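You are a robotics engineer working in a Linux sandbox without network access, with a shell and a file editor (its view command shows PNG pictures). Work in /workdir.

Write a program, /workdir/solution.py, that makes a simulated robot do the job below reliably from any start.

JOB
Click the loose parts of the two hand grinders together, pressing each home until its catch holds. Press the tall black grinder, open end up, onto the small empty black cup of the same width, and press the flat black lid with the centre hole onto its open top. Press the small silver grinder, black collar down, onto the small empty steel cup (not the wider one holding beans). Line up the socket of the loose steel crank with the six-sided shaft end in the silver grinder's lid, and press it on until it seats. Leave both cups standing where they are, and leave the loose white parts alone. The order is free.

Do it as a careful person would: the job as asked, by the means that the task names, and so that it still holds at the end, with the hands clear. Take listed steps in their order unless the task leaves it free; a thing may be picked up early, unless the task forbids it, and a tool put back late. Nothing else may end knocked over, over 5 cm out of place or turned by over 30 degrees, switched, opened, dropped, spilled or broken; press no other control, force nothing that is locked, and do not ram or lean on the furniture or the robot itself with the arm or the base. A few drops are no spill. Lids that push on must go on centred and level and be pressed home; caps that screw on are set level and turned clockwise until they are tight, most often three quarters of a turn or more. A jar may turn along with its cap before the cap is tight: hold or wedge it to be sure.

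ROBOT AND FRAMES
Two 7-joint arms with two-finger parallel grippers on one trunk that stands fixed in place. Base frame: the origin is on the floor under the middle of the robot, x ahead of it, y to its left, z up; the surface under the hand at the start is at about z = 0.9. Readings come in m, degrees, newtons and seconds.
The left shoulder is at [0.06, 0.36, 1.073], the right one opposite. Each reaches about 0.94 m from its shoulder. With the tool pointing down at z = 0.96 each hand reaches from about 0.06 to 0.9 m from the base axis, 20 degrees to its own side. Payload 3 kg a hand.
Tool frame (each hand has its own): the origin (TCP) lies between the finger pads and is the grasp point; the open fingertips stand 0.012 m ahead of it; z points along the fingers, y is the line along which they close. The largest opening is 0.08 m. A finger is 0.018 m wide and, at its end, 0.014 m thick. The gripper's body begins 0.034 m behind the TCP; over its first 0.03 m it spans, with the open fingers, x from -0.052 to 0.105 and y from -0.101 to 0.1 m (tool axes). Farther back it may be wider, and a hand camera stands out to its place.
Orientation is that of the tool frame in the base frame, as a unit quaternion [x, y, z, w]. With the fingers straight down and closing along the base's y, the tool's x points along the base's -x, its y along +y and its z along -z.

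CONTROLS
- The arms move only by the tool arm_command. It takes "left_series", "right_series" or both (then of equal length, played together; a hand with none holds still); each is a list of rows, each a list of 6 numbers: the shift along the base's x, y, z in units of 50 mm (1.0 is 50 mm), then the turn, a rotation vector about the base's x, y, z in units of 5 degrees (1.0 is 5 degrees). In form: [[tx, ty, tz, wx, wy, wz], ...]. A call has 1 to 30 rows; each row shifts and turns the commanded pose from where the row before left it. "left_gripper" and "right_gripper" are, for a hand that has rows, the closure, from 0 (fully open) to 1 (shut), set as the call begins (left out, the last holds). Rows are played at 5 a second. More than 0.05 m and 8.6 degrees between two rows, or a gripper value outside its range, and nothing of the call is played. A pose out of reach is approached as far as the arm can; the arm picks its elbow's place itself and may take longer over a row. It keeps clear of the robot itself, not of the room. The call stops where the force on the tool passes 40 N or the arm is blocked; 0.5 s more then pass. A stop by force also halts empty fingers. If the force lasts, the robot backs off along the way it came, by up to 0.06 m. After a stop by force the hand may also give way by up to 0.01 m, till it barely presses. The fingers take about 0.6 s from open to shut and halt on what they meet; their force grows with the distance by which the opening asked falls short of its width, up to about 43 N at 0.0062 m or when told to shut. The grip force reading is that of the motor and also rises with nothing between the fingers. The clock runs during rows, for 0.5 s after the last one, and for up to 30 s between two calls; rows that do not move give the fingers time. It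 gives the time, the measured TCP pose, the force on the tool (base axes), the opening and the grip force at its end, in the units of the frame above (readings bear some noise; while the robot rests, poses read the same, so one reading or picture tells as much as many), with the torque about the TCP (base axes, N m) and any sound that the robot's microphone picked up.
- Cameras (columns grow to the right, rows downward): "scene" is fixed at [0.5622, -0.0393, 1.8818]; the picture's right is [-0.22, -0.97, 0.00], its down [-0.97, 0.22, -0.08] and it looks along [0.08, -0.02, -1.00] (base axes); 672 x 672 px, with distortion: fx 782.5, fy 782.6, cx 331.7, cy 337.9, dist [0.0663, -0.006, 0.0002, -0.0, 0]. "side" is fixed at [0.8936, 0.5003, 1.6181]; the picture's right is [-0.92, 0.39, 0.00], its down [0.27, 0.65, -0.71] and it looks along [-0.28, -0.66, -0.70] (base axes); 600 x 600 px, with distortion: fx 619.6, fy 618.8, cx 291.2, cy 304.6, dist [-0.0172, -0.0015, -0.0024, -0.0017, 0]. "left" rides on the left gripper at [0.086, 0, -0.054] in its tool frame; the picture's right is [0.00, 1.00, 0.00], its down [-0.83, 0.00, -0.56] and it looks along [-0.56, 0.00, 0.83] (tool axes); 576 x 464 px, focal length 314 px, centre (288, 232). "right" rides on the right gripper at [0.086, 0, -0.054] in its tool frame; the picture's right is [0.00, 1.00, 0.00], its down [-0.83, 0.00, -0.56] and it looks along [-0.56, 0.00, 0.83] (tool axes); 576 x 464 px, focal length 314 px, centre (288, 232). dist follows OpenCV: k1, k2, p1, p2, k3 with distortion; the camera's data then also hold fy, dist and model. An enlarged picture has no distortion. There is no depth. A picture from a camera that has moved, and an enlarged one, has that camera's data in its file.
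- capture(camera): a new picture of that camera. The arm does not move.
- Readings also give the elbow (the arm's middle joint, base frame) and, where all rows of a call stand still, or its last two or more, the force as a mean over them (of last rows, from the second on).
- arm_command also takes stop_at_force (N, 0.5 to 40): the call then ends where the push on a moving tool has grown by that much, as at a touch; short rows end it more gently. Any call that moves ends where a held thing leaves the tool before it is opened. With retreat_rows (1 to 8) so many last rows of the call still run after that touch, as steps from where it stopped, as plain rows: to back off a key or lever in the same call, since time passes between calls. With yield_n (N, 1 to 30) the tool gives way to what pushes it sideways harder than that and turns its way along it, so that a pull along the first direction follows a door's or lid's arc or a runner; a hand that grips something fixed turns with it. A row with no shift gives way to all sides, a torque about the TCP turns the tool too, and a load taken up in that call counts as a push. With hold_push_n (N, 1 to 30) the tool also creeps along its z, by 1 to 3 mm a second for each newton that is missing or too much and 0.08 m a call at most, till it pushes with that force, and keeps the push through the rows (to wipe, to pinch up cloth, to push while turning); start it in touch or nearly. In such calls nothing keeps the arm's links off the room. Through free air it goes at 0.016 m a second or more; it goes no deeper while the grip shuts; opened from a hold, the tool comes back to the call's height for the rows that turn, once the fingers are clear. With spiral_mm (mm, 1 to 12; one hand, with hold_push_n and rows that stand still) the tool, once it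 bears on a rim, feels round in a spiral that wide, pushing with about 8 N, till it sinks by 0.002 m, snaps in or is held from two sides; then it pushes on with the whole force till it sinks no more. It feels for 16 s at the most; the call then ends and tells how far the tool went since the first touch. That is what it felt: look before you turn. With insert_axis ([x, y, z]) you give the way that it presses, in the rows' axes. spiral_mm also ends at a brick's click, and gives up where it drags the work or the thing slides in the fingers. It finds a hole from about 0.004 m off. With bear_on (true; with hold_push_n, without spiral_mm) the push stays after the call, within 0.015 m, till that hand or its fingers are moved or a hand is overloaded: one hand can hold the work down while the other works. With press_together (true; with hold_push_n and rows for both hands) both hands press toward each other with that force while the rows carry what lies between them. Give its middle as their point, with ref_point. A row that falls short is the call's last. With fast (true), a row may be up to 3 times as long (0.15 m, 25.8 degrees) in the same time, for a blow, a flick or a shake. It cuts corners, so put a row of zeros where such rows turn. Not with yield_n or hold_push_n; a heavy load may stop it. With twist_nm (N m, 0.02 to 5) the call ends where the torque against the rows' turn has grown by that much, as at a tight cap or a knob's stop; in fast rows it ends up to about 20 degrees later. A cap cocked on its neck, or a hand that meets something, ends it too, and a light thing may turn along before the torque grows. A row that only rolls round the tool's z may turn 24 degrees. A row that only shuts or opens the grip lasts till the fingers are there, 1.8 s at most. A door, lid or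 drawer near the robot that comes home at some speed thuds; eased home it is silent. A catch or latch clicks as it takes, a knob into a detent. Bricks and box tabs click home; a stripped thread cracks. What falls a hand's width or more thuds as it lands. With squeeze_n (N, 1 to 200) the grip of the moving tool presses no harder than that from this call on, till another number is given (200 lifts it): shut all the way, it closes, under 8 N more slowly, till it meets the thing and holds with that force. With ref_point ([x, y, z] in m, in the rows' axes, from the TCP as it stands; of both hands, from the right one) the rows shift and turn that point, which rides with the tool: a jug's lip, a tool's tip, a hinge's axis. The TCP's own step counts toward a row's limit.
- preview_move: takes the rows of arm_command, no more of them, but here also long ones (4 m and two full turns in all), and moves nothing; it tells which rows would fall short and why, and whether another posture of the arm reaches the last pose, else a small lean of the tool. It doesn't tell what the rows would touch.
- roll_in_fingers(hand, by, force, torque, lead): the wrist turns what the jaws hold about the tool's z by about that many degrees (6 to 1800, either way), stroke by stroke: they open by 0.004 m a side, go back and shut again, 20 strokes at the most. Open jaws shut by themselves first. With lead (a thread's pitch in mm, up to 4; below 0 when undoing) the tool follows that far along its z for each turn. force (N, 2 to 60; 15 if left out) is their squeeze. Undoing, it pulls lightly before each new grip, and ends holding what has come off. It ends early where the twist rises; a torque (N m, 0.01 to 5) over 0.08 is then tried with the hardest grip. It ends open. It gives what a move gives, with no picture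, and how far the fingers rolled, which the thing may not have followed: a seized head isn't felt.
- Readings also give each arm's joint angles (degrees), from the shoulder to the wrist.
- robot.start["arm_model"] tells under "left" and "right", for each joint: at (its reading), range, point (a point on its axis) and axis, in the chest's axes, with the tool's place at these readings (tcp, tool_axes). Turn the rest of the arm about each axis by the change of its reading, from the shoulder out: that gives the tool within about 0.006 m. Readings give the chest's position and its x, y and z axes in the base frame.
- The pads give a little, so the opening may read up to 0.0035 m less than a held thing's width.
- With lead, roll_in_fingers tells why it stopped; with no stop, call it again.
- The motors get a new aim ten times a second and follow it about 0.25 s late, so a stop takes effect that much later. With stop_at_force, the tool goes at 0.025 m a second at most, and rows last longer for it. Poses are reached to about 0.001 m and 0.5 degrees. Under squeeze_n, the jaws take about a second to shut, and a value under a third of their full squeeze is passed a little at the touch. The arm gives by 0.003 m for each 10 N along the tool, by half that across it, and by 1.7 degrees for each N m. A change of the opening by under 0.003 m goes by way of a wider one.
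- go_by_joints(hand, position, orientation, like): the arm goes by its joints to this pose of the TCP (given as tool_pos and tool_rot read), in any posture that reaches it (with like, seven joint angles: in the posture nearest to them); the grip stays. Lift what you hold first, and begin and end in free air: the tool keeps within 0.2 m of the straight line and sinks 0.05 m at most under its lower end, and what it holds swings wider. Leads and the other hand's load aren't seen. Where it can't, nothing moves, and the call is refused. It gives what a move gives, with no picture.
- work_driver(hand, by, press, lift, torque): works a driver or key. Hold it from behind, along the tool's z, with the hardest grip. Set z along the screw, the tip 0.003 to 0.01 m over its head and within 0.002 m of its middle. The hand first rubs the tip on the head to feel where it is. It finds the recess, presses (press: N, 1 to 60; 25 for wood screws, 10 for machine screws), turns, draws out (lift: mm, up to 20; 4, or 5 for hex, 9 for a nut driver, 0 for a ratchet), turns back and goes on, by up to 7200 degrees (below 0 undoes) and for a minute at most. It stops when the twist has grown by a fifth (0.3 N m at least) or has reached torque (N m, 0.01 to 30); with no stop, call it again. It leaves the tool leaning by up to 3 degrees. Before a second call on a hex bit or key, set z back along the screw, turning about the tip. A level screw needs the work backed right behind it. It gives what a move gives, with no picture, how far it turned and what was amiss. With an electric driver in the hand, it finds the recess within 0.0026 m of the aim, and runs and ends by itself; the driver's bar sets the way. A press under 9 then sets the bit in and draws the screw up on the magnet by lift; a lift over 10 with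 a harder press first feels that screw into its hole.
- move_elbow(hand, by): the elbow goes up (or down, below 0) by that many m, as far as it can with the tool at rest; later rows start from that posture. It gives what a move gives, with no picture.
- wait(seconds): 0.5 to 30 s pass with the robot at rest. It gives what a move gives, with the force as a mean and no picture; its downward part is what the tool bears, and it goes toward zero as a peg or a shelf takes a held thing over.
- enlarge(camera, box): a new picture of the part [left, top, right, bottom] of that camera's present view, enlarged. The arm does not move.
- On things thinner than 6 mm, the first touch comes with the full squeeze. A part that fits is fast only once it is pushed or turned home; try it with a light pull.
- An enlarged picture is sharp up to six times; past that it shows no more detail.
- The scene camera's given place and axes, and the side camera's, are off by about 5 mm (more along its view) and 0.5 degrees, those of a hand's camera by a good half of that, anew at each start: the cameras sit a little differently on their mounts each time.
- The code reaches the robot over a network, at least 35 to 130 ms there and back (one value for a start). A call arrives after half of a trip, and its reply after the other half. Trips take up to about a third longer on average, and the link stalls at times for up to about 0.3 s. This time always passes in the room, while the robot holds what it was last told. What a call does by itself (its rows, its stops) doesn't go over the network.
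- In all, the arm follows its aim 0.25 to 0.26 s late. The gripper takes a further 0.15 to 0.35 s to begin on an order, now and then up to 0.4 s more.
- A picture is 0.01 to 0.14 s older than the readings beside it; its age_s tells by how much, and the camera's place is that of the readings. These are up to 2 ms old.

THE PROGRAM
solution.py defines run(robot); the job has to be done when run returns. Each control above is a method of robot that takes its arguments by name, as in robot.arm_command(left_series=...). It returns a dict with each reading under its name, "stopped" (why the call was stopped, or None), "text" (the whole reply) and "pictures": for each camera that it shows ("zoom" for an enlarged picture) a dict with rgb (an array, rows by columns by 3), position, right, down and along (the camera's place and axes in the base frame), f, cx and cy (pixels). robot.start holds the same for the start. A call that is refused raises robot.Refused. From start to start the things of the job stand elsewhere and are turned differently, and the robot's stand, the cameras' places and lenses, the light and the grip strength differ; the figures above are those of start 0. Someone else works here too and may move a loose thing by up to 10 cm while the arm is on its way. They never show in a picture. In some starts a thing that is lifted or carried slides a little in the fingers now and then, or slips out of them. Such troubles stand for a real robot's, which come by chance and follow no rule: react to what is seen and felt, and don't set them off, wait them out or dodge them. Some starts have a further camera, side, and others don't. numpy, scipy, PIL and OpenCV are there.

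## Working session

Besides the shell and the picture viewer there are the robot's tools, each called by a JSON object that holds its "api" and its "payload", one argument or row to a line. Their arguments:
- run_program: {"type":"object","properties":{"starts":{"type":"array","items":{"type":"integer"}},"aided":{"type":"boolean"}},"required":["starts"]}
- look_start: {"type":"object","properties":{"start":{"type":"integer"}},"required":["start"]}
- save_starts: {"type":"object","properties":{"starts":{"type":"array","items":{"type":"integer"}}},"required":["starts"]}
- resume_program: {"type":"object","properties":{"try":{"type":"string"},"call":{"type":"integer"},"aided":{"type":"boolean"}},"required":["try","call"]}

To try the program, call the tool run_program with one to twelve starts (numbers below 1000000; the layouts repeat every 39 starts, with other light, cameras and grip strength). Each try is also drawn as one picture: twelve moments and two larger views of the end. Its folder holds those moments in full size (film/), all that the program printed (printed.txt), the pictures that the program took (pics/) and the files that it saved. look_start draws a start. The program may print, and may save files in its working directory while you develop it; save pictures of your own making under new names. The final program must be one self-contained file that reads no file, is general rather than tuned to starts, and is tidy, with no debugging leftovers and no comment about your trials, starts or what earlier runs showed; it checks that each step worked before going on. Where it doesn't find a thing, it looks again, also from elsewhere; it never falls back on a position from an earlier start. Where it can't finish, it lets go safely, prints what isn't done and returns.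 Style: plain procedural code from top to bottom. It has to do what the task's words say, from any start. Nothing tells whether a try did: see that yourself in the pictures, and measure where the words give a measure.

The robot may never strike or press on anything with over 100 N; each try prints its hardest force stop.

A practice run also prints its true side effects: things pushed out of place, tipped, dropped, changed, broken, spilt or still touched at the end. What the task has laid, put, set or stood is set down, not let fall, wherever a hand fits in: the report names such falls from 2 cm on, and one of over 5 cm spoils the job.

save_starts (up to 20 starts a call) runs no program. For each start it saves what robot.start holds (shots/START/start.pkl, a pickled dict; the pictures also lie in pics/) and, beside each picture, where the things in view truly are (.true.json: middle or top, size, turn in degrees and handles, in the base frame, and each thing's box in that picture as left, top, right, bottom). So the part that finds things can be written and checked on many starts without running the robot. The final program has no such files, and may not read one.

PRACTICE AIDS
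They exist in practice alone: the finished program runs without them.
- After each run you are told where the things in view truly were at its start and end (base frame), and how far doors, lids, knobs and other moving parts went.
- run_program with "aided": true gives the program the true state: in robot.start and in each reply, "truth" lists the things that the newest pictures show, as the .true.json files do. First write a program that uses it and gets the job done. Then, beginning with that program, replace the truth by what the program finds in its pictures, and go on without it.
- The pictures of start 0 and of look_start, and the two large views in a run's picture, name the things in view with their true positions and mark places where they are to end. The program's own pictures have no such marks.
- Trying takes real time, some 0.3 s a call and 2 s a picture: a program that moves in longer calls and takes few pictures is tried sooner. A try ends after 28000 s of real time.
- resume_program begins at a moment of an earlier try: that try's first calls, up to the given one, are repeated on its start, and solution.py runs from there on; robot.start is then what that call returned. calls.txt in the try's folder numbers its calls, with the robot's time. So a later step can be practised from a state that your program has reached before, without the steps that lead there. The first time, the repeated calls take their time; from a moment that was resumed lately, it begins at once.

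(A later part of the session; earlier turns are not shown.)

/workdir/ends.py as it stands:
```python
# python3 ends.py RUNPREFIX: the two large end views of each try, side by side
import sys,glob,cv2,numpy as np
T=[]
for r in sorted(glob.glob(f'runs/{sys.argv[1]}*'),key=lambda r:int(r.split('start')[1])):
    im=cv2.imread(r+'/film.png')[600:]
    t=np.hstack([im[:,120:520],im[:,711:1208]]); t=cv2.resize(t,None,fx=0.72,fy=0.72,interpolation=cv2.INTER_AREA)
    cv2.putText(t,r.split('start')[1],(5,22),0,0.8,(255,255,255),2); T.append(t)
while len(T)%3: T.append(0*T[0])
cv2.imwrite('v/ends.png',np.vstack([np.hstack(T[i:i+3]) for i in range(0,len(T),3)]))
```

View /workdir/v/ends.png

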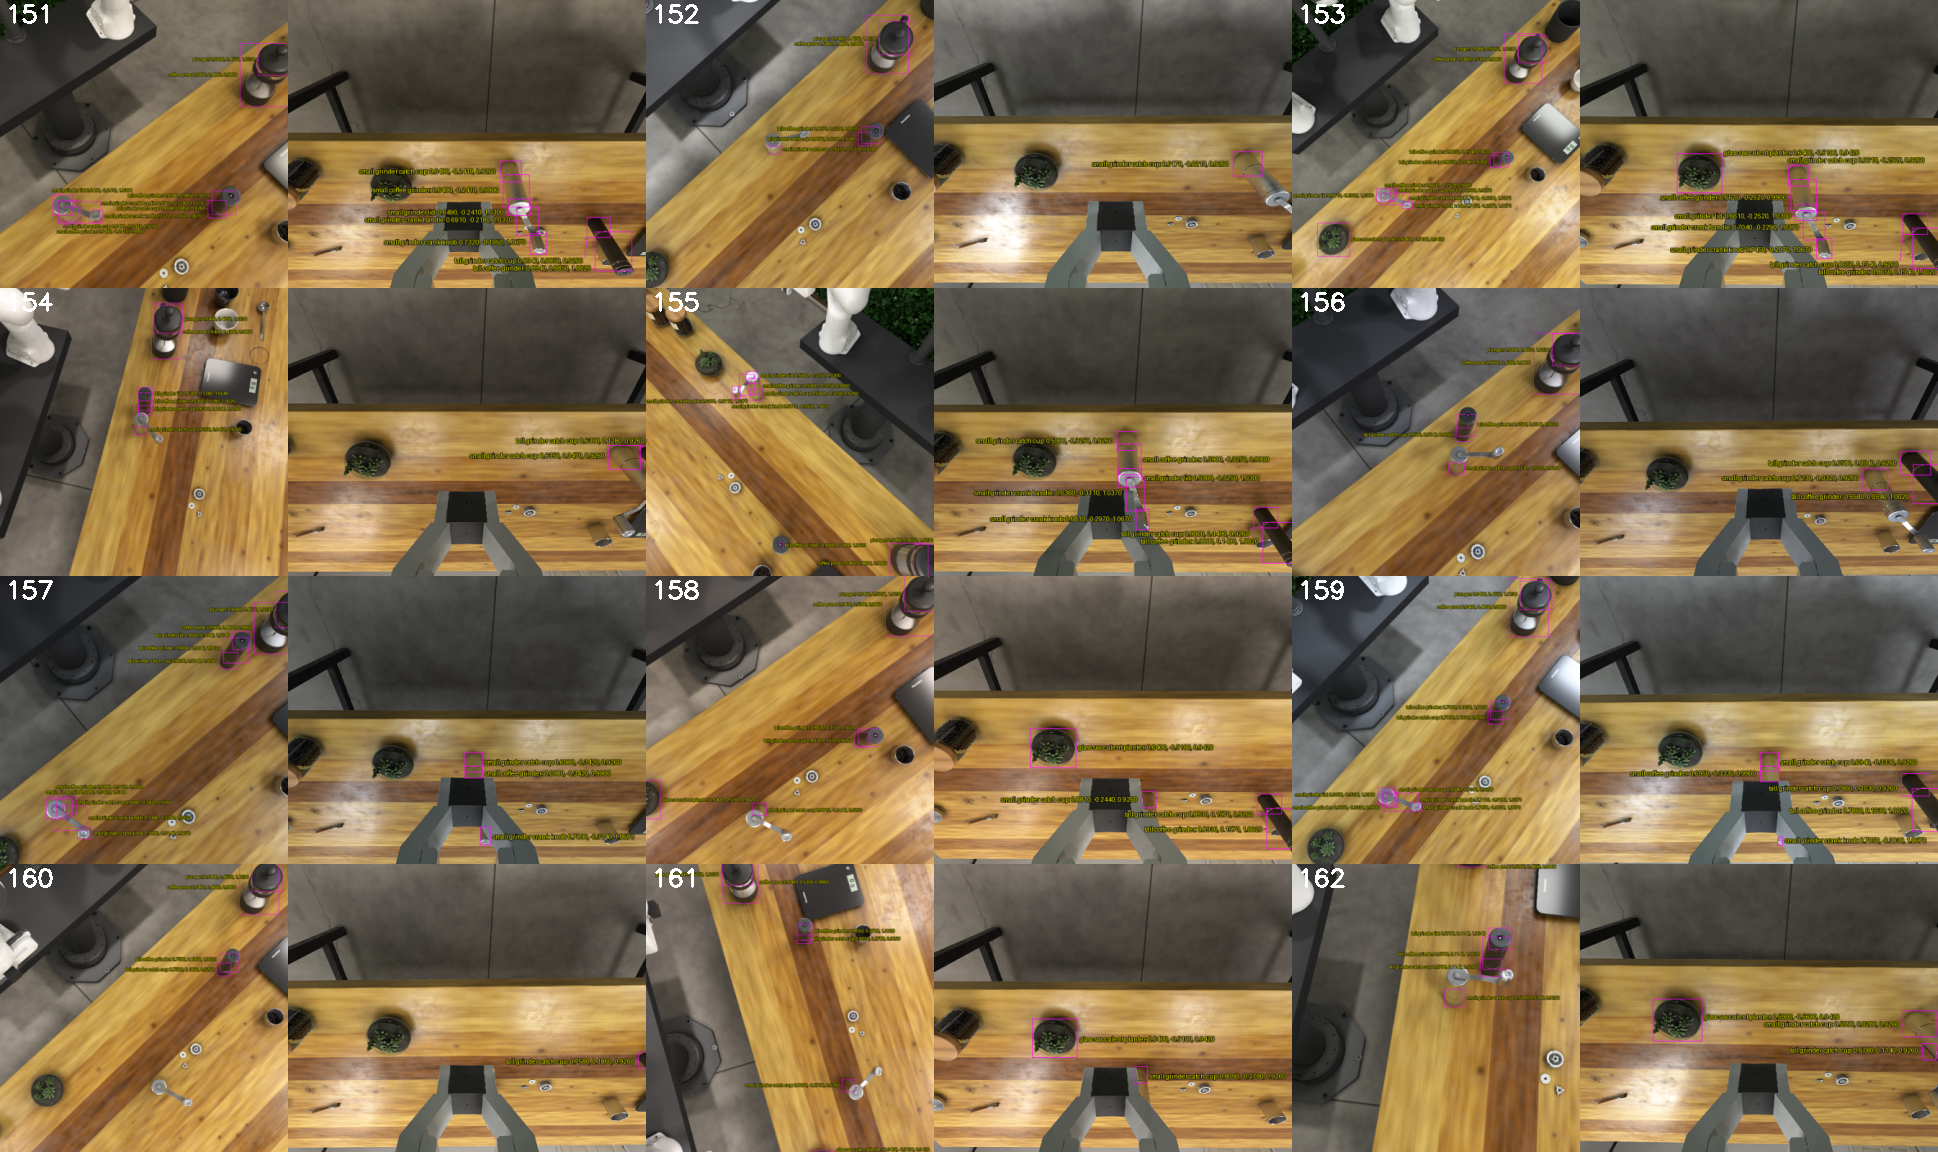

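{"api": "run_program", "payload": {
  "starts": [107,108,109,110,111,112,113,114,115,116,163,164]
}}

```text
start 107: the program ran to its end; ended at 507 s after 255 calls; force stops 0; side effects: none; picture: runs/074_start107/film.png
truly, at the start (base frame, m): tall grinder catch cup middle [0.609, 0.122, 0.926], turned -149.0 degrees; tall coffee grinder middle [0.76, 0.01, 0.973], turned 90.0 degrees; small grinder catch cup middle [0.592, -0.257, 0.926], turned 142.0 degrees; small grinder hex drive middle [0.74, -0.25, 0.998], turned 90.0 degrees; plunger middle [0.649, 0.455, 1.023], turned 110.0 degrees; tall grinder lid middle [0.72, 0.28, 0.906], turned 90.0 degrees; coffee press middle [0.64, 0.48, 0.986], turned 110.0 degrees; tall grinder shaft middle [0.76, 0.01, 0.957], turned to -0.0 degrees (shut 0.0, open 360.0); small grinder lid middle [0.74, -0.25, 1.0], turned 90.0 degrees; small grinder crank knob middle [0.61, -0.08, 0.923], turned to -0.0 degrees (shut 0.0, open 360.0); small grinder crank handle middle [0.61, -0.131, 0.902], turned 90.0 degrees; small coffee grinder middle [0.74, -0.25, 0.961], turned 90.0 degrees
truly, at the end (base frame, m): tall grinder catch cup middle [0.609, 0.123, 0.926], turned -150.0 degrees; tall coffee grinder middle [0.609, 0.123, 1.002], turned 90.0 degrees; small grinder catch cup middle [0.592, -0.257, 0.926], turned 142.0 degrees; small grinder hex drive middle [0.592, -0.257, 1.027], turned 90.0 degrees; small grinder lid middle [0.592, -0.257, 1.03], turned 90.0 degrees; plunger middle [0.649, 0.455, 1.023], turned 110.0 degrees; small grinder crank handle middle [0.634, -0.232, 1.037], turned 30.0 degrees; small coffee grinder middle [0.592, -0.257, 0.99], turned 90.0 degrees; small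 grinder crank knob middle [0.674, -0.209, 1.067], turned to -0.1 degrees (shut 0.0, open 360.0); tall grinder lid middle [0.609, 0.123, 1.054], turned 90.0 degrees; coffee press middle [0.64, 0.48, 0.986], turned 110.0 degrees
truly, parts that move: tall grinder shaft turns from 0 (shut) to 360 (open) degrees: -0 at the start, -0 to -0 on the way, -0 at the end; small grinder crank knob turns from 0 (shut) to 360 (open) degrees: -0 at the start, -0.1 to -0 on the way, -0.1 at the end; kitchen scale tare button slides from 0 (shut) to 2 (open) mm: -0 at the start, -0 to -0 on the way, -0 at the end
the black grinder has clicked onto the black cup
the lid has clicked onto the black grinder
the silver grinder has clicked onto the steel cup
the crank has clicked onto the silver grinder

start 108: the program ran to its end; ended at 482 s after 245 calls; force stops 0; side effects: none; picture: runs/074_start108/film.png
truly, at the start (base frame, m): tall grinder catch cup middle [0.669, 0.159, 0.926], turned 128.0 degrees; tall coffee grinder middle [0.71, 0.01, 0.973], turned 90.0 degrees; small grinder catch cup middle [0.727, -0.163, 0.926], turned 172.0 degrees; small grinder hex drive middle [0.69, -0.25, 0.998], turned 90.0 degrees; small grinder lid middle [0.69, -0.25, 1.0], turned 90.0 degrees; small coffee grinder middle [0.69, -0.25, 0.961], turned 90.0 degrees; tall grinder shaft middle [0.71, 0.01, 0.957], turned to -0.0 degrees (shut 0.0, open 360.0); plunger middle [0.599, 0.455, 1.023], turned 110.0 degrees; small grinder crank handle middle [0.56, -0.131, 0.902], turned 90.0 degrees; tall grinder lid middle [0.67, 0.28, 0.906], turned 90.0 degrees; tall grinder ring burr middle [0.71, 0.01, 0.918], turned 90.0 degrees; tall grinder cone burr middle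 [0.71, 0.01, 0.918], turned 90.0 degrees; small grinder crank knob middle [0.56, -0.08, 0.923], turned to -0.0 degrees (shut 0.0, open 360.0); glass succulent planter middle [0.59, -0.56, 0.942], turned 90.0 degrees; small grinder click washer middle [0.825, -0.142, 0.902], turned 105.0 degrees; small grinder adjustment nut middle [0.855, -0.162, 0.903], turned 130.0 degrees
truly, at the end (base frame, m): tall grinder catch cup middle [0.669, 0.159, 0.926], turned 128.0 degrees; tall coffee grinder middle [0.669, 0.159, 1.002], turned 90.0 degrees; small grinder catch cup middle [0.727, -0.163, 0.926], turned 173.0 degrees; small grinder hex drive middle [0.727, -0.163, 1.027], turned 90.0 degrees; plunger middle [0.599, 0.455, 1.023], turned 110.0 degrees; coffee press middle [0.59, 0.48, 0.986], turned 110.0 degrees; tall grinder lid middle [0.669, 0.159, 1.054], turned 18.0 degrees; glass succulent planter middle [0.59, -0.56, 0.942], turned 90.0 degrees
truly, parts that move: tall grinder shaft turns from 0 (shut) to 360 (open) degrees: -0 at the start, -0 to -0 on the way, -0 at the end; small grinder crank knob turns from 0 (shut) to 360 (open) degrees: -0 at the start, -0.1 to -0 on the way, -0.1 at the end; kitchen scale tare button slides from 0 (shut) to 2 (open) mm: -0 at the start, -0 to -0 on the way, -0 at the end; small grinder shaft turns from 0 (shut) to 360 (open) degrees: -0 at the start, -0 to -0 on the way, -0 at the end
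the black grinder has clicked onto the black cup
the lid has clicked onto the black grinder
the silver grinder has clicked onto the steel cup
the crank has clicked onto the silver grinder

start 109: the program ran to its end; ended at 439 s after 213 calls; force stops 0; side effects: none; picture: runs/074_start109/film.png
truly, at the start (base frame, m): tall grinder catch cup middle [0.761, 0.035, 0.926], turned -117.0 degrees; tall coffee grinder middle [0.71, -0.04, 0.973], turned 90.0 degrees; small grinder catch cup middle [0.543, -0.073, 0.926], turned -137.0 degrees; small grinder hex drive middle [0.69, -0.3, 0.998], turned 90.0 degrees; small grinder lid middle [0.69, -0.3, 1.0], turned 90.0 degrees; small coffee grinder middle [0.69, -0.3, 0.961], turned 90.0 degrees; tall grinder shaft middle [0.71, -0.04, 0.957], turned to -0.0 degrees (shut 0.0, open 360.0); tall grinder lid middle [0.67, 0.23, 0.906], turned 90.0 degrees; tall grinder ring burr middle [0.71, -0.04, 0.918], turned 90.0 degrees; tall grinder cone burr middle [0.71, -0.04, 0.918], turned 90.0 degrees; small grinder crank handle middle [0.56, -0.181, 0.902], turned 90.0 degrees; small grinder crank knob middle [0.56, -0.13, 0.923], turned to -0.0 degrees (shut 0.0, open 360.0); coffee press middle [0.59, 0.43, 0.986], turned 110.0 degrees; glass succulent planter middle [0.59, -0.61, 0.942], turned 90.0 degrees
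truly, at the end (base frame, m): tall grinder catch cup middle [0.76, 0.035, 0.926], turned -117.0 degrees; tall coffee grinder middle [0.76, 0.035, 1.002], turned 102.0 degrees; small grinder catch cup middle [0.543, -0.073, 0.926], turned -137.0 degrees; small grinder hex drive middle [0.544, -0.073, 1.027], turned 126.0 degrees; plunger middle [0.599, 0.405, 1.023], turned 110.0 degrees; coffee press middle [0.59, 0.43, 0.986], turned 110.0 degrees; small grinder lid middle [0.544, -0.073, 1.03], turned 126.0 degrees; small grinder crank handle middle [0.592, -0.068, 1.037], turned 6.0 degrees; small coffee grinder middle [0.544, -0.073, 0.99], turned 126.0 degrees; small grinder crank knob middle [0.638, -0.063, 1.067], turned to -0.2 degrees (shut 0.0, open 360.0)
truly, parts that move: tall grinder shaft turns from 0 (shut) to 360 (open) degrees: -0 at the start, -0 to -0 on the way, -0 at the end; small grinder crank knob turns from 0 (shut) to 360 (open) degrees: -0 at the start, -0.2 to -0 on the way, -0.2 at the end; kitchen scale tare button slides from 0 (shut) to 2 (open) mm: -0 at the start, -0 to -0 on the way, -0 at the end
the black grinder has clicked onto the black cup
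the lid has clicked onto the black grinder
the silver grinder has clicked onto the steel cup
the crank has clicked onto the silver grinder

start 110: the program ran to its end; ended at 661 s after 300 calls; force stops 0; side effects: none; picture: runs/074_start110/film.png
truly, at the start (base frame, m): tall grinder catch cup middle [0.89, 0.08, 0.926], turned 25.0 degrees; tall coffee grinder middle [0.71, 0.01, 0.973], turned 90.0 degrees; small grinder catch cup middle [0.733, 0.077, 0.926], turned 83.0 degrees; small grinder hex drive middle [0.69, -0.25, 0.998], turned 90.0 degrees; small grinder lid middle [0.69, -0.25, 1.0], turned 90.0 degrees; small coffee grinder middle [0.69, -0.25, 0.961], turned 90.0 degrees; small grinder crank handle middle [0.56, -0.131, 0.902], turned 90.0 degrees; small grinder crank knob middle [0.56, -0.08, 0.923], turned to -0.0 degrees (shut 0.0, open 360.0); tall grinder shaft middle [0.71, 0.01, 0.957], turned to -0.0 degrees (shut 0.0, open 360.0); tall grinder lid middle [0.67, 0.28, 0.906], turned 90.0 degrees; glass succulent planter middle [0.59, -0.56, 0.942], turned 90.0 degrees; coffee press middle [0.59, 0.48, 0.986], turned 110.0 degrees; small grinder click washer middle [0.826, -0.141, 0.902], turned 105.0 degrees; small grinder adjustment nut middle [0.855, -0.162, 0.903], turned 130.0 degrees; small grinder ring burr middle [0.843, -0.096, 0.907], turned -12.0 degrees; small grinder cone burr middle [0.843, -0.096, 0.908], turned 110.0 degrees
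truly, at the end (base frame, m): tall grinder catch cup middle [0.89, 0.08, 0.926], turned 25.0 degrees; tall coffee grinder middle [0.89, 0.08, 1.002], turned 66.0 degrees; small grinder catch cup middle [0.733, 0.077, 0.926], turned 83.0 degrees; small grinder hex drive middle [0.733, 0.077, 1.027], turned 99.0 degrees; plunger middle [0.599, 0.455, 1.023], turned 110.0 degrees; coffee press middle [0.59, 0.48, 0.986], turned 110.0 degrees; glass succulent planter middle [0.59, -0.56, 0.942], turned 90.0 degrees
truly, parts that move: small grinder crank knob turns from 0 (shut) to 360 (open) degrees: -0 at the start, -0 to 0.2 on the way, 0.2 at the end; tall grinder shaft turns from 0 (shut) to 360 (open) degrees: -0 at the start, -0 to -0 on the way, 0 at the end; kitchen scale tare button slides from 0 (shut) to 2 (open) mm: -0 at the start, -0 to -0 on the way, -0 at the end; small grinder shaft turns from 0 (shut) to 360 (open) degrees: -0 at the start, -0.1 to -0 on the way, -0.1 at the end; tall grinder burr spring slides from 0 (shut) to 2 (open) mm: 0 at the start, 0 to 0 on the way, 0 at the end
the black grinder has clicked onto the black cup
setback: the lid slipped out of the fingers
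the lid has clicked onto the black grinder
the silver grinder has clicked onto the steel cup
the crank has clicked onto the silver grinder

start 111: the program ran to its end; ended at 659 s after 284 calls; force stops 0; side effects: none; picture: runs/074_start111/film.png
truly, at the start (base frame, m): tall grinder catch cup middle [0.651, 0.064, 0.926], turned 76.0 degrees; tall coffee grinder middle [0.76, 0.06, 0.973], turned 90.0 degrees; small grinder catch cup middle [0.782, 0.15, 0.926], turned -169.0 degrees; small grinder hex drive middle [0.74, -0.2, 0.998], turned 90.0 degrees; small grinder lid middle [0.74, -0.2, 1.0], turned 90.0 degrees; small coffee grinder middle [0.74, -0.2, 0.961], turned 90.0 degrees; small grinder crank handle middle [0.61, -0.081, 0.902], turned 90.0 degrees; small grinder crank knob middle [0.61, -0.03, 0.923], turned to -0.0 degrees (shut 0.0, open 360.0); tall grinder shaft middle [0.76, 0.06, 0.957], turned to -0.0 degrees (shut 0.0, open 360.0); plunger middle [0.649, 0.505, 1.023], turned 110.0 degrees; tall grinder lid middle [0.72, 0.33, 0.906], turned 90.0 degrees; glass succulent planter middle [0.64, -0.51, 0.942], turned 90.0 degrees; small grinder click washer middle [0.875, -0.092, 0.902], turned 105.0 degrees; tall grinder ring burr middle [0.76, 0.06, 0.918], turned 90.0 degrees; tall grinder cone burr middle [0.76, 0.06, 0.918], turned 90.0 degrees; small grinder adjustment nut middle [0.905, -0.112, 0.903], turned 130.0 degrees
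truly, at the end (base frame, m): tall grinder catch cup middle [0.698, 0.021, 0.926], turned 75.0 degrees; tall coffee grinder middle [0.698, 0.021, 1.002], turned 102.0 degrees; small grinder catch cup middle [0.783, 0.15, 0.926], turned -168.0 degrees; small grinder hex drive middle [0.783, 0.15, 1.027], turned 78.0 degrees; plunger middle [0.649, 0.505, 1.023], turned 110.0 degrees; coffee press middle [0.64, 0.53, 0.986], turned 110.0 degrees; glass succulent planter middle [0.64, -0.51, 0.942], turned 90.0 degrees
truly, parts that move: small grinder crank knob turns from 0 (shut) to 360 (open) degrees: -0 at the start, -0.1 to -0 on the way, -0.1 at the end; tall grinder shaft turns from 0 (shut) to 360 (open) degrees: -0 at the start, -0 to -0 on the way, -0 at the end; small grinder shaft turns from 0 (shut) to 360 (open) degrees: -0 at the start, -0 to -0 on the way, 0 at the end
setback: the black cup is not where it was seen
the black grinder has clicked onto the black cup
the lid has clicked onto the black grinder
the silver grinder has clicked onto the steel cup
the crank has clicked onto the silver grinder

start 112: the program ran to its end; ended at 880 s after 381 calls; force stops 0; side effects: none; picture: runs/074_start112/film.png
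truly, at the start (base frame, m): tall grinder catch cup middle [0.895, 0.085, 0.926], turned 138.0 degrees; tall coffee grinder middle [0.81, 0.01, 0.973], turned 90.0 degrees; small grinder catch cup middle [0.649, -0.242, 0.926], turned -155.0 degrees; small grinder hex drive middle [0.79, -0.25, 0.998], turned 90.0 degrees; small grinder lid middle [0.79, -0.25, 1.0], turned 90.0 degrees; small coffee grinder middle [0.79, -0.25, 0.961], turned 90.0 degrees; plunger middle [0.699, 0.455, 1.023], turned 110.0 degrees; small grinder crank knob middle [0.66, -0.08, 0.923], turned to -0.0 degrees (shut 0.0, open 360.0); tall grinder shaft middle [0.81, 0.01, 0.957], turned to -0.0 degrees (shut 0.0, open 360.0); small grinder crank handle middle [0.66, -0.131, 0.902], turned 90.0 degrees; tall grinder lid middle [0.77, 0.28, 0.906], turned 90.0 degrees; glass succulent planter middle [0.69, -0.56, 0.942], turned 90.0 degrees; tall grinder ring burr middle [0.81, 0.01, 0.918], turned 90.0 degrees; tall grinder cone burr middle [0.81, 0.01, 0.918], turned 90.0 degrees
truly, at the end (base frame, m): tall grinder catch cup middle [0.894, 0.086, 0.926], turned 138.0 degrees; tall coffee grinder middle [0.894, 0.086, 1.002], turned 111.0 degrees; small grinder catch cup middle [0.649, -0.242, 0.926], turned -155.0 degrees; small grinder hex drive middle [0.649, -0.242, 1.027], turned 78.0 degrees; small grinder lid middle [0.649, -0.242, 1.03], turned 78.0 degrees; plunger middle [0.699, 0.455, 1.023], turned 110.0 degrees; small coffee grinder middle [0.649, -0.242, 0.99], turned 78.0 degrees; small grinder crank handle middle [0.695, -0.228, 1.037], turned 16.0 degrees; small grinder crank knob middle [0.74, -0.215, 1.067], turned to -0.3 degrees (shut 0.0, open 360.0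); coffee press middle [0.69, 0.48, 0.986], turned 110.0 degrees
truly, parts that move: small grinder crank knob turns from 0 (shut) to 360 (open) degrees: -0 at the start, -0.3 to -0 on the way, -0.3 at the end; tall grinder shaft turns from 0 (shut) to 360 (open) degrees: -0 at the start, -0 to -0 on the way, 0 at the end; tall grinder burr spring slides from 0 (shut) to 2 (open) mm: 0 at the start, 0 to 0 on the way, 0 at the end
setback: the crank slipped out of the fingers
setback: the black grinder cannot be brought to its seat in this grip
the silver grinder has clicked onto the steel cup
the black grinder has clicked onto the black cup
setback: the lid slipped out of the fingers
the lid has clicked onto the black grinder
the crank has clicked onto the silver grinder

start 113: the program ran to its end; ended at 438 s after 215 calls; force stops 0; side effects: none; picture: runs/074_start113/film.png
truly, at the start (base frame, m): tall grinder catch cup middle [0.807, 0.22, 0.926], turned -37.0 degrees; tall coffee grinder middle [0.76, 0.01, 0.973], turned 90.0 degrees; small grinder catch cup middle [0.617, -0.021, 0.926], turned -18.0 degrees; small grinder hex drive middle [0.74, -0.25, 0.998], turned 90.0 degrees; plunger middle [0.649, 0.455, 1.023], turned 110.0 degrees; small grinder crank knob middle [0.61, -0.08, 0.923], turned to -0.0 degrees (shut 0.0, open 360.0); small grinder lid middle [0.74, -0.25, 1.0], turned 90.0 degrees; small grinder crank handle middle [0.61, -0.131, 0.902], turned 90.0 degrees; tall grinder shaft middle [0.76, 0.01, 0.957], turned to -0.0 degrees (shut 0.0, open 360.0); tall grinder lid middle [0.72, 0.28, 0.906], turned 90.0 degrees; small coffee grinder middle [0.74, -0.25, 0.961], turned 90.0 degrees; tall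 grinder ring burr middle [0.76, 0.01, 0.918], turned 90.0 degrees; tall grinder cone burr middle [0.76, 0.01, 0.918], turned 90.0 degrees; coffee press middle [0.64, 0.48, 0.986], turned 110.0 degrees
truly, at the end (base frame, m): tall grinder catch cup middle [0.807, 0.219, 0.926], turned -37.0 degrees; tall coffee grinder middle [0.807, 0.219, 1.002], turned 102.0 degrees; small grinder catch cup middle [0.618, -0.021, 0.926], turned -18.0 degrees; small grinder hex drive middle [0.618, -0.021, 1.027], turned 114.0 degrees; plunger middle [0.649, 0.455, 1.023], turned 110.0 degrees; coffee press middle [0.64, 0.48, 0.986], turned 110.0 degrees
truly, parts that move: small grinder crank knob turns from 0 (shut) to 360 (open) degrees: -0 at the start, -0 to -0 on the way, -0 at the end; tall grinder shaft turns from 0 (shut) to 360 (open) degrees: -0 at the start, -0 to -0 on the way, -0 at the end; kitchen scale tare button slides from 0 (shut) to 2 (open) mm: -0 at the start, -0 to -0 on the way, -0 at the end; tall grinder burr spring slides from 0 (shut) to 2 (open) mm: 0 at the start, 0 to 0 on the way, 0 at the end
the black grinder has clicked onto the black cup
the lid has clicked onto the black grinder
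the silver grinder has clicked onto the steel cup
the crank has clicked onto the silver grinder

start 114: the program ran to its end; ended at 604 s after 283 calls; force stops 0; side effects: none; picture: runs/074_start114/film.png
truly, at the start (base frame, m): tall grinder catch cup middle [0.879, 0.245, 0.926], turned 103.0 degrees; tall coffee grinder middle [0.76, 0.06, 0.973], turned 90.0 degrees; small grinder catch cup middle [0.661, -0.251, 0.926], turned 111.0 degrees; small grinder hex drive middle [0.74, -0.2, 0.998], turned 90.0 degrees; small grinder lid middle [0.74, -0.2, 1.0], turned 90.0 degrees; small coffee grinder middle [0.74, -0.2, 0.961], turned 90.0 degrees; plunger middle [0.649, 0.505, 1.023], turned 110.0 degrees; tall grinder shaft middle [0.76, 0.06, 0.957], turned to -0.0 degrees (shut 0.0, open 360.0); tall grinder lid middle [0.72, 0.33, 0.906], turned 90.0 degrees; small grinder crank knob middle [0.61, -0.03, 0.923], turned to -0.0 degrees (shut 0.0, open 360.0); small grinder crank handle middle [0.61, -0.081, 0.902], turned 90.0 degrees; coffee press middle [0.64, 0.53, 0.986], turned 110.0 degrees; glass succulent planter middle [0.64, -0.51, 0.942], turned 90.0 degrees
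truly, at the end (base frame, m): tall grinder catch cup middle [0.862, 0.19, 0.926], turned 105.0 degrees; tall coffee grinder middle [0.862, 0.19, 1.002], turned 90.0 degrees; small grinder catch cup middle [0.661, -0.251, 0.926], turned 111.0 degrees; small grinder hex drive middle [0.661, -0.251, 1.027], turned 90.0 degrees; plunger middle [0.649, 0.505, 1.023], turned 110.0 degrees; small grinder lid middle [0.661, -0.251, 1.03], turned 90.0 degrees; small coffee grinder middle [0.661, -0.251, 0.99], turned 90.0 degrees; small grinder crank handle middle [0.703, -0.226, 1.037], turned 30.0 degrees; coffee press middle [0.64, 0.53, 0.986], turned 110.0 degrees; small grinder crank knob middle [0.743, -0.203, 1.067], turned to 0.0 degrees (shut 0.0, open 360.0); glass succulent planter middle [0.64, -0.51, 0.942], turned 90.0 degrees
truly, parts that move: tall grinder shaft turns from 0 (shut) to 360 (open) degrees: -0 at the start, -0 to -0 on the way, -0 at the end; small grinder crank knob turns from 0 (shut) to 360 (open) degrees: -0 at the start, -0 to -0 on the way, 0 at the end; kitchen scale tare button slides from 0 (shut) to 2 (open) mm: -0 at the start, -0 to -0 on the way, -0 at the end; tall grinder burr spring slides from 0 (shut) to 2 (open) mm: 0 at the start, 0 to 0 on the way, 0 at the end
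setback: the black cup is not where it was seen
the silver grinder has clicked onto the steel cup
the black grinder has clicked onto the black cup
the lid has clicked onto the black grinder
the crank has clicked onto the silver grinder

start 115: the program ran to its end; ended at 512 s after 253 calls; force stops 0; side effects: none; picture: runs/074_start115/film.png
truly, at the start (base frame, m): tall grinder catch cup middle [0.635, 0.129, 0.926], turned 123.0 degrees; tall coffee grinder middle [0.76, -0.04, 0.973], turned 90.0 degrees; small grinder catch cup middle [0.635, 0.047, 0.926], turned 72.0 degrees; small grinder hex drive middle [0.74, -0.3, 0.998], turned 90.0 degrees; small grinder lid middle [0.74, -0.3, 1.0], turned 90.0 degrees; small coffee grinder middle [0.74, -0.3, 0.961], turned 90.0 degrees; plunger middle [0.649, 0.405, 1.023], turned 110.0 degrees; small grinder crank handle middle [0.61, -0.181, 0.902], turned 90.0 degrees; small grinder crank knob middle [0.61, -0.13, 0.923], turned to -0.0 degrees (shut 0.0, open 360.0); coffee press middle [0.64, 0.43, 0.986], turned 110.0 degrees; tall grinder lid middle [0.72, 0.23, 0.906], turned 90.0 degrees; tall grinder shaft middle [0.76, -0.04, 0.957], turned to -0.0 degrees (shut 0.0, open 360.0); tall grinder ring burr middle [0.76, -0.04, 0.918], turned 90.0 degrees; tall grinder cone burr middle [0.76, -0.04, 0.918], turned 90.0 degrees; small grinder click washer middle [0.876, -0.191, 0.902], turned 105.0 degrees; glass succulent planter middle [0.64, -0.61, 0.942], turned 90.0 degrees
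truly, at the end (base frame, m): tall grinder catch cup middle [0.635, 0.129, 0.926], turned 124.0 degrees; tall coffee grinder middle [0.635, 0.129, 1.002], turned 102.0 degrees; small grinder catch cup middle [0.636, 0.047, 0.926], turned 72.0 degrees; small grinder hex drive middle [0.636, 0.047, 1.027], turned 138.0 degrees; plunger middle [0.649, 0.405, 1.023], turned 110.0 degrees; coffee press middle [0.64, 0.43, 0.986], turned 110.0 degrees; tall grinder lid middle [0.635, 0.129, 1.055], turned 54.0 degrees; tall grinder shaft middle [0.635, 0.129, 0.987], turned to -0.0 degrees (shut 0.0, open 360.0)
truly, parts that move: small grinder crank knob turns from 0 (shut) to 360 (open) degrees: -0 at the start, -0 to -0 on the way, 0 at the end; tall grinder shaft turns from 0 (shut) to 360 (open) degrees: -0 at the start, -0 to -0 on the way, -0 at the end
the black grinder has clicked onto the black cup
the silver grinder has clicked onto the steel cup
the lid has clicked onto the black grinder
the crank has clicked onto the silver grinder

start 116: the program ran to its end; ended at 516 s after 273 calls; force stops 0; side effects: none; picture: runs/074_start116/film.png
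truly, at the start (base frame, m): tall grinder catch cup middle [0.9, 0.149, 0.926], turned -158.0 degrees; tall coffee grinder middle [0.76, 0.01, 0.973], turned 90.0 degrees; small grinder catch cup middle [0.589, -0.325, 0.926], turned -167.0 degrees; small grinder hex drive middle [0.74, -0.25, 0.998], turned 90.0 degrees; small grinder lid middle [0.74, -0.25, 1.0], turned 90.0 degrees; small coffee grinder middle [0.74, -0.25, 0.961], turned 90.0 degrees; tall grinder shaft middle [0.76, 0.01, 0.957], turned to -0.0 degrees (shut 0.0, open 360.0); small grinder crank handle middle [0.61, -0.131, 0.902], turned 90.0 degrees; small grinder crank knob middle [0.61, -0.08, 0.923], turned to -0.0 degrees (shut 0.0, open 360.0); tall grinder ring burr middle [0.76, 0.01, 0.918], turned 90.0 degrees; tall grinder cone burr middle [0.76, 0.01, 0.918], turned 90.0 degrees; tall grinder lid middle [0.72, 0.28, 0.906], turned 90.0 degrees; glass succulent planter middle [0.64, -0.56, 0.942], turned 90.0 degrees; coffee press middle [0.64, 0.48, 0.986], turned 110.0 degrees; small grinder click washer middle [0.875, -0.142, 0.902], turned 105.0 degrees; small grinder adjustment nut middle [0.905, -0.162, 0.903], turned 130.0 degrees
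truly, at the end (base frame, m): tall grinder catch cup middle [0.9, 0.15, 0.926], turned -158.0 degrees; tall coffee grinder middle [0.9, 0.15, 1.002], turned 90.0 degrees; small grinder catch cup middle [0.588, -0.325, 0.926], turned -167.0 degrees; small grinder hex drive middle [0.588, -0.325, 1.027], turned 78.0 degrees; small grinder lid middle [0.588, -0.325, 1.03], turned 78.0 degrees; small grinder crank handle middle [0.635, -0.311, 1.037], turned 17.0 degrees; small coffee grinder middle [0.588, -0.325, 0.99], turned 78.0 degrees; plunger middle [0.649, 0.455, 1.023], turned 110.0 degrees; small grinder crank knob middle [0.679, -0.297, 1.067], turned to 0.1 degrees (shut 0.0, open 360.0); coffee press middle [0.64, 0.48, 0.986], turned 110.0 degrees
truly, parts that move: tall grinder shaft turns from 0 (shut) to 360 (open) degrees: -0 at the start, -0 to -0 on the way, 0 at the end; small grinder crank knob turns from 0 (shut) to 360 (open) degrees: -0 at the start, -0 to 0.1 on the way, 0.1 at the end; tall grinder burr spring slides from 0 (shut) to 2 (open) mm: 0 at the start, 0 to 0 on the way, 0 at the end
the black grinder has clicked onto the black cup
the lid has clicked onto the black grinder
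the silver grinder has clicked onto the steel cup
the crank has clicked onto the silver grinder

start 163: the program ran to its end; ended at 577 s after 290 calls; force stops 0; side effects: none; picture: runs/074_start163/film.png
truly, at the start (base frame, m): tall grinder catch cup middle [0.733, 0.101, 0.926], turned -56.0 degrees; tall coffee grinder middle [0.81, 0.01, 0.973], turned 90.0 degrees; small grinder catch cup middle [0.67, -0.317, 0.926], turned -87.0 degrees; small grinder hex drive middle [0.79, -0.25, 0.998], turned 90.0 degrees; small grinder lid middle [0.79, -0.25, 1.0], turned 90.0 degrees; plunger middle [0.699, 0.455, 1.023], turned 110.0 degrees; small coffee grinder middle [0.79, -0.25, 0.961], turned 90.0 degrees; small grinder crank handle middle [0.66, -0.131, 0.902], turned 90.0 degrees; tall grinder lid middle [0.77, 0.28, 0.906], turned 90.0 degrees; coffee press middle [0.69, 0.48, 0.986], turned 110.0 degrees; small grinder crank knob middle [0.66, -0.08, 0.923], turned to -0.0 degrees (shut 0.0, open 360.0); tall grinder shaft middle [0.81, 0.01, 0.957], turned to -0.0 degrees (shut 0.0, open 360.0); glass succulent planter middle [0.69, -0.56, 0.942], turned 90.0 degrees
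truly, at the end (base frame, m): tall grinder catch cup middle [0.732, 0.102, 0.926], turned -56.0 degrees; tall coffee grinder middle [0.732, 0.102, 1.002], turned 78.0 degrees; small grinder catch cup middle [0.653, -0.269, 0.926], turned -81.0 degrees; small grinder hex drive middle [0.653, -0.269, 1.027], turned 102.0 degrees; small grinder lid middle [0.653, -0.269, 1.03], turned 102.0 degrees; small grinder crank handle middle [0.689, -0.237, 1.037], turned 41.0 degrees; plunger middle [0.699, 0.455, 1.023], turned 110.0 degrees; small coffee grinder middle [0.653, -0.269, 0.99], turned 102.0 degrees; small grinder crank knob middle [0.725, -0.207, 1.067], turned to 0.0 degrees (shut 0.0, open 360.0); coffee press middle [0.69, 0.48, 0.986], turned 110.0 degrees
truly, parts that move: small grinder crank knob turns from 0 (shut) to 360 (open) degrees: -0 at the start, -0 to -0 on the way, 0 at the end; tall grinder shaft turns from 0 (shut) to 360 (open) degrees: -0 at the start, -0 to -0 on the way, 0 at the end
setback: the steel cup is not where it was seen
the black grinder has clicked onto the black cup
the lid has clicked onto the black grinder
the silver grinder has clicked onto the steel cup
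the crank has clicked onto the silver grinder

start 164: the program ran to its end; ended at 389 s after 190 calls; force stops 0; side effects: none; picture: runs/074_start164/film.png
truly, at the start (base frame, m): tall grinder catch cup middle [0.782, 0.175, 0.926], turned -112.0 degrees; tall coffee grinder middle [0.71, -0.04, 0.973], turned 90.0 degrees; small grinder catch cup middle [0.79, -0.255, 0.926], turned 18.0 degrees; small grinder hex drive middle [0.69, -0.3, 0.998], turned 90.0 degrees; plunger middle [0.599, 0.405, 1.023], turned 110.0 degrees; small grinder lid middle [0.69, -0.3, 1.0], turned 90.0 degrees; tall grinder lid middle [0.67, 0.23, 0.906], turned 90.0 degrees; small coffee grinder middle [0.69, -0.3, 0.961], turned 90.0 degrees; small grinder crank handle middle [0.56, -0.181, 0.902], turned 90.0 degrees; tall grinder shaft middle [0.71, -0.04, 0.957], turned to -0.0 degrees (shut 0.0, open 360.0); coffee press middle [0.59, 0.43, 0.986], turned 110.0 degrees; small grinder crank knob middle [0.56, -0.13, 0.923], turned to -0.0 degrees (shut 0.0, open 360.0); tall grinder ring burr middle [0.71, -0.04, 0.918], turned 90.0 degrees; tall grinder cone burr middle [0.71, -0.04, 0.918], turned 90.0 degrees; glass succulent planter middle [0.59, -0.61, 0.942], turned 90.0 degrees
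truly, at the end (base frame, m): tall grinder catch cup middle [0.782, 0.175, 0.926], turned -112.0 degrees; tall coffee grinder middle [0.782, 0.175, 1.002], turned 114.0 degrees; small grinder catch cup middle [0.79, -0.255, 0.926], turned 18.0 degrees; small grinder hex drive middle [0.791, -0.255, 1.027], turned 84.0 degrees; plunger middle [0.599, 0.405, 1.023], turned 110.0 degrees; coffee press middle [0.59, 0.43, 0.986], turned 110.0 degrees
truly, parts that move: tall grinder shaft turns from 0 (shut) to 360 (open) degrees: -0 at the start, -0 to -0 on the way, -0 at the end; small grinder crank knob turns from 0 (shut) to 360 (open) degrees: -0 at the start, -0 to -0 on the way, 0 at the end; kitchen scale tare button slides from 0 (shut) to 2 (open) mm: -0 at the start, -0 to -0 on the way, -0 at the end; small grinder shaft turns from 0 (shut) to 360 (open) degrees: -0 at the start, -0 to -0 on the way, -0 at the end
the black grinder has clicked onto the black cup
the lid has clicked onto the black grinder
the silver grinder has clicked onto the steel cup
the crank has clicked onto the silver grinder
```

```bash
cd /workdir && python3 ends.py 074 && md5sum solution.py runs/074_start164/solution.py runs/071_start68/solution.py && for r in runs/07[1-4]_*; do echo "$(basename $r) clicks=$(grep -c 'has clicked' $r/printed.txt) notdone=$(grep -c 'not done' $r/printed.txt) $(grep setback $r/printed.txt | sed 's/setback: //' | tr '\n' ';')"; done; echo; grep -n "DBG\|truth\|open(\|pickle\|imwrite\|sleep" solution.py; awk 'length>120' solution.py | wc -l; python3 -m pyflakes solution.py 2>&1 | head
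```

```text
c16b1ac2ad95cdcf3895f85f1a08e515  solution.py
c16b1ac2ad95cdcf3895f85f1a08e515  runs/074_start164/solution.py
c16b1ac2ad95cdcf3895f85f1a08e515  runs/071_start68/solution.py
071_start68 clicks=4 notdone=0 no grip on the crank is in reach;
071_start69 clicks=4 notdone=0 
071_start70 clicks=4 notdone=0 
071_start71 clicks=4 notdone=0 
071_start72 clicks=4 notdone=0 
071_start73 clicks=4 notdone=0 
071_start74 clicks=4 notdone=0 the crank slipped out of the fingers;
071_start75 clicks=4 notdone=0 
071_start76 clicks=4 notdone=0 
071_start77 clicks=4 notdone=0 the steel cup is not where it was seen;
072_start139 clicks=4 notdone=0 
072_start140 clicks=4 notdone=0 the crank slipped out of the fingers;
072_start141 clicks=4 notdone=0 
072_start142 clicks=4 notdone=0 
072_start143 clicks=4 notdone=0 the lid slipped out of the fingers;
072_start144 clicks=4 notdone=0 
072_start145 clicks=4 notdone=0 
072_start146 clicks=4 notdone=0 
072_start147 clicks=4 notdone=0 
072_start148 clicks=4 notdone=0 
072_start149 clicks=4 notdone=0 the black cup is not where it was seen;
072_start150 clicks=4 notdone=0 the crank slipped out of the fingers;
073_start151 clicks=4 notdone=0 
073_start152 clicks=4 notdone=0 
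073_start153 clicks=4 notdone=0 the black cup is not where it was seen;
073_start154 clicks=4 notdone=0 
073_start155 clicks=4 notdone=0 
073_start156 clicks=4 notdone=0 the black cup is not where it was seen;
073_start157 clicks=4 notdone=0 
073_start158 clicks=4 notdone=0 
073_start159 clicks=4 notdone=0 
073_start160 clicks=4 notdone=0 the crank slipped out of the fingers;
073_start161 clicks=4 notdone=0 
073_start162 clicks=4 notdone=0 the steel cup is not where it was seen;
074_start107 clicks=4 notdone=0 
074_start108 clicks=4 notdone=0 
074_start109 clicks=4 notdone=0 
074_start110 clicks=4 notdone=0 the lid slipped out of the fingers;
074_start111 clicks=4 notdone=0 the black cup is not where it was seen;
074_start112 clicks=4 notdone=0 the crank slipped out of the fingers;the black grinder cannot be brought to its seat in this grip;the lid slipped out of the fingers;
074_start113 clicks=4 notdone=0 
074_start114 clicks=4 notdone=0 the black cup is not where it was seen;
074_start115 clicks=4 notdone=0 
074_start116 clicks=4 notdone=0 
074_start163 clicks=4 notdone=0 the steel cup is not where it was seen;
074_start164 clicks=4 notdone=0 

0
python3.13: No module named pyflakes
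```

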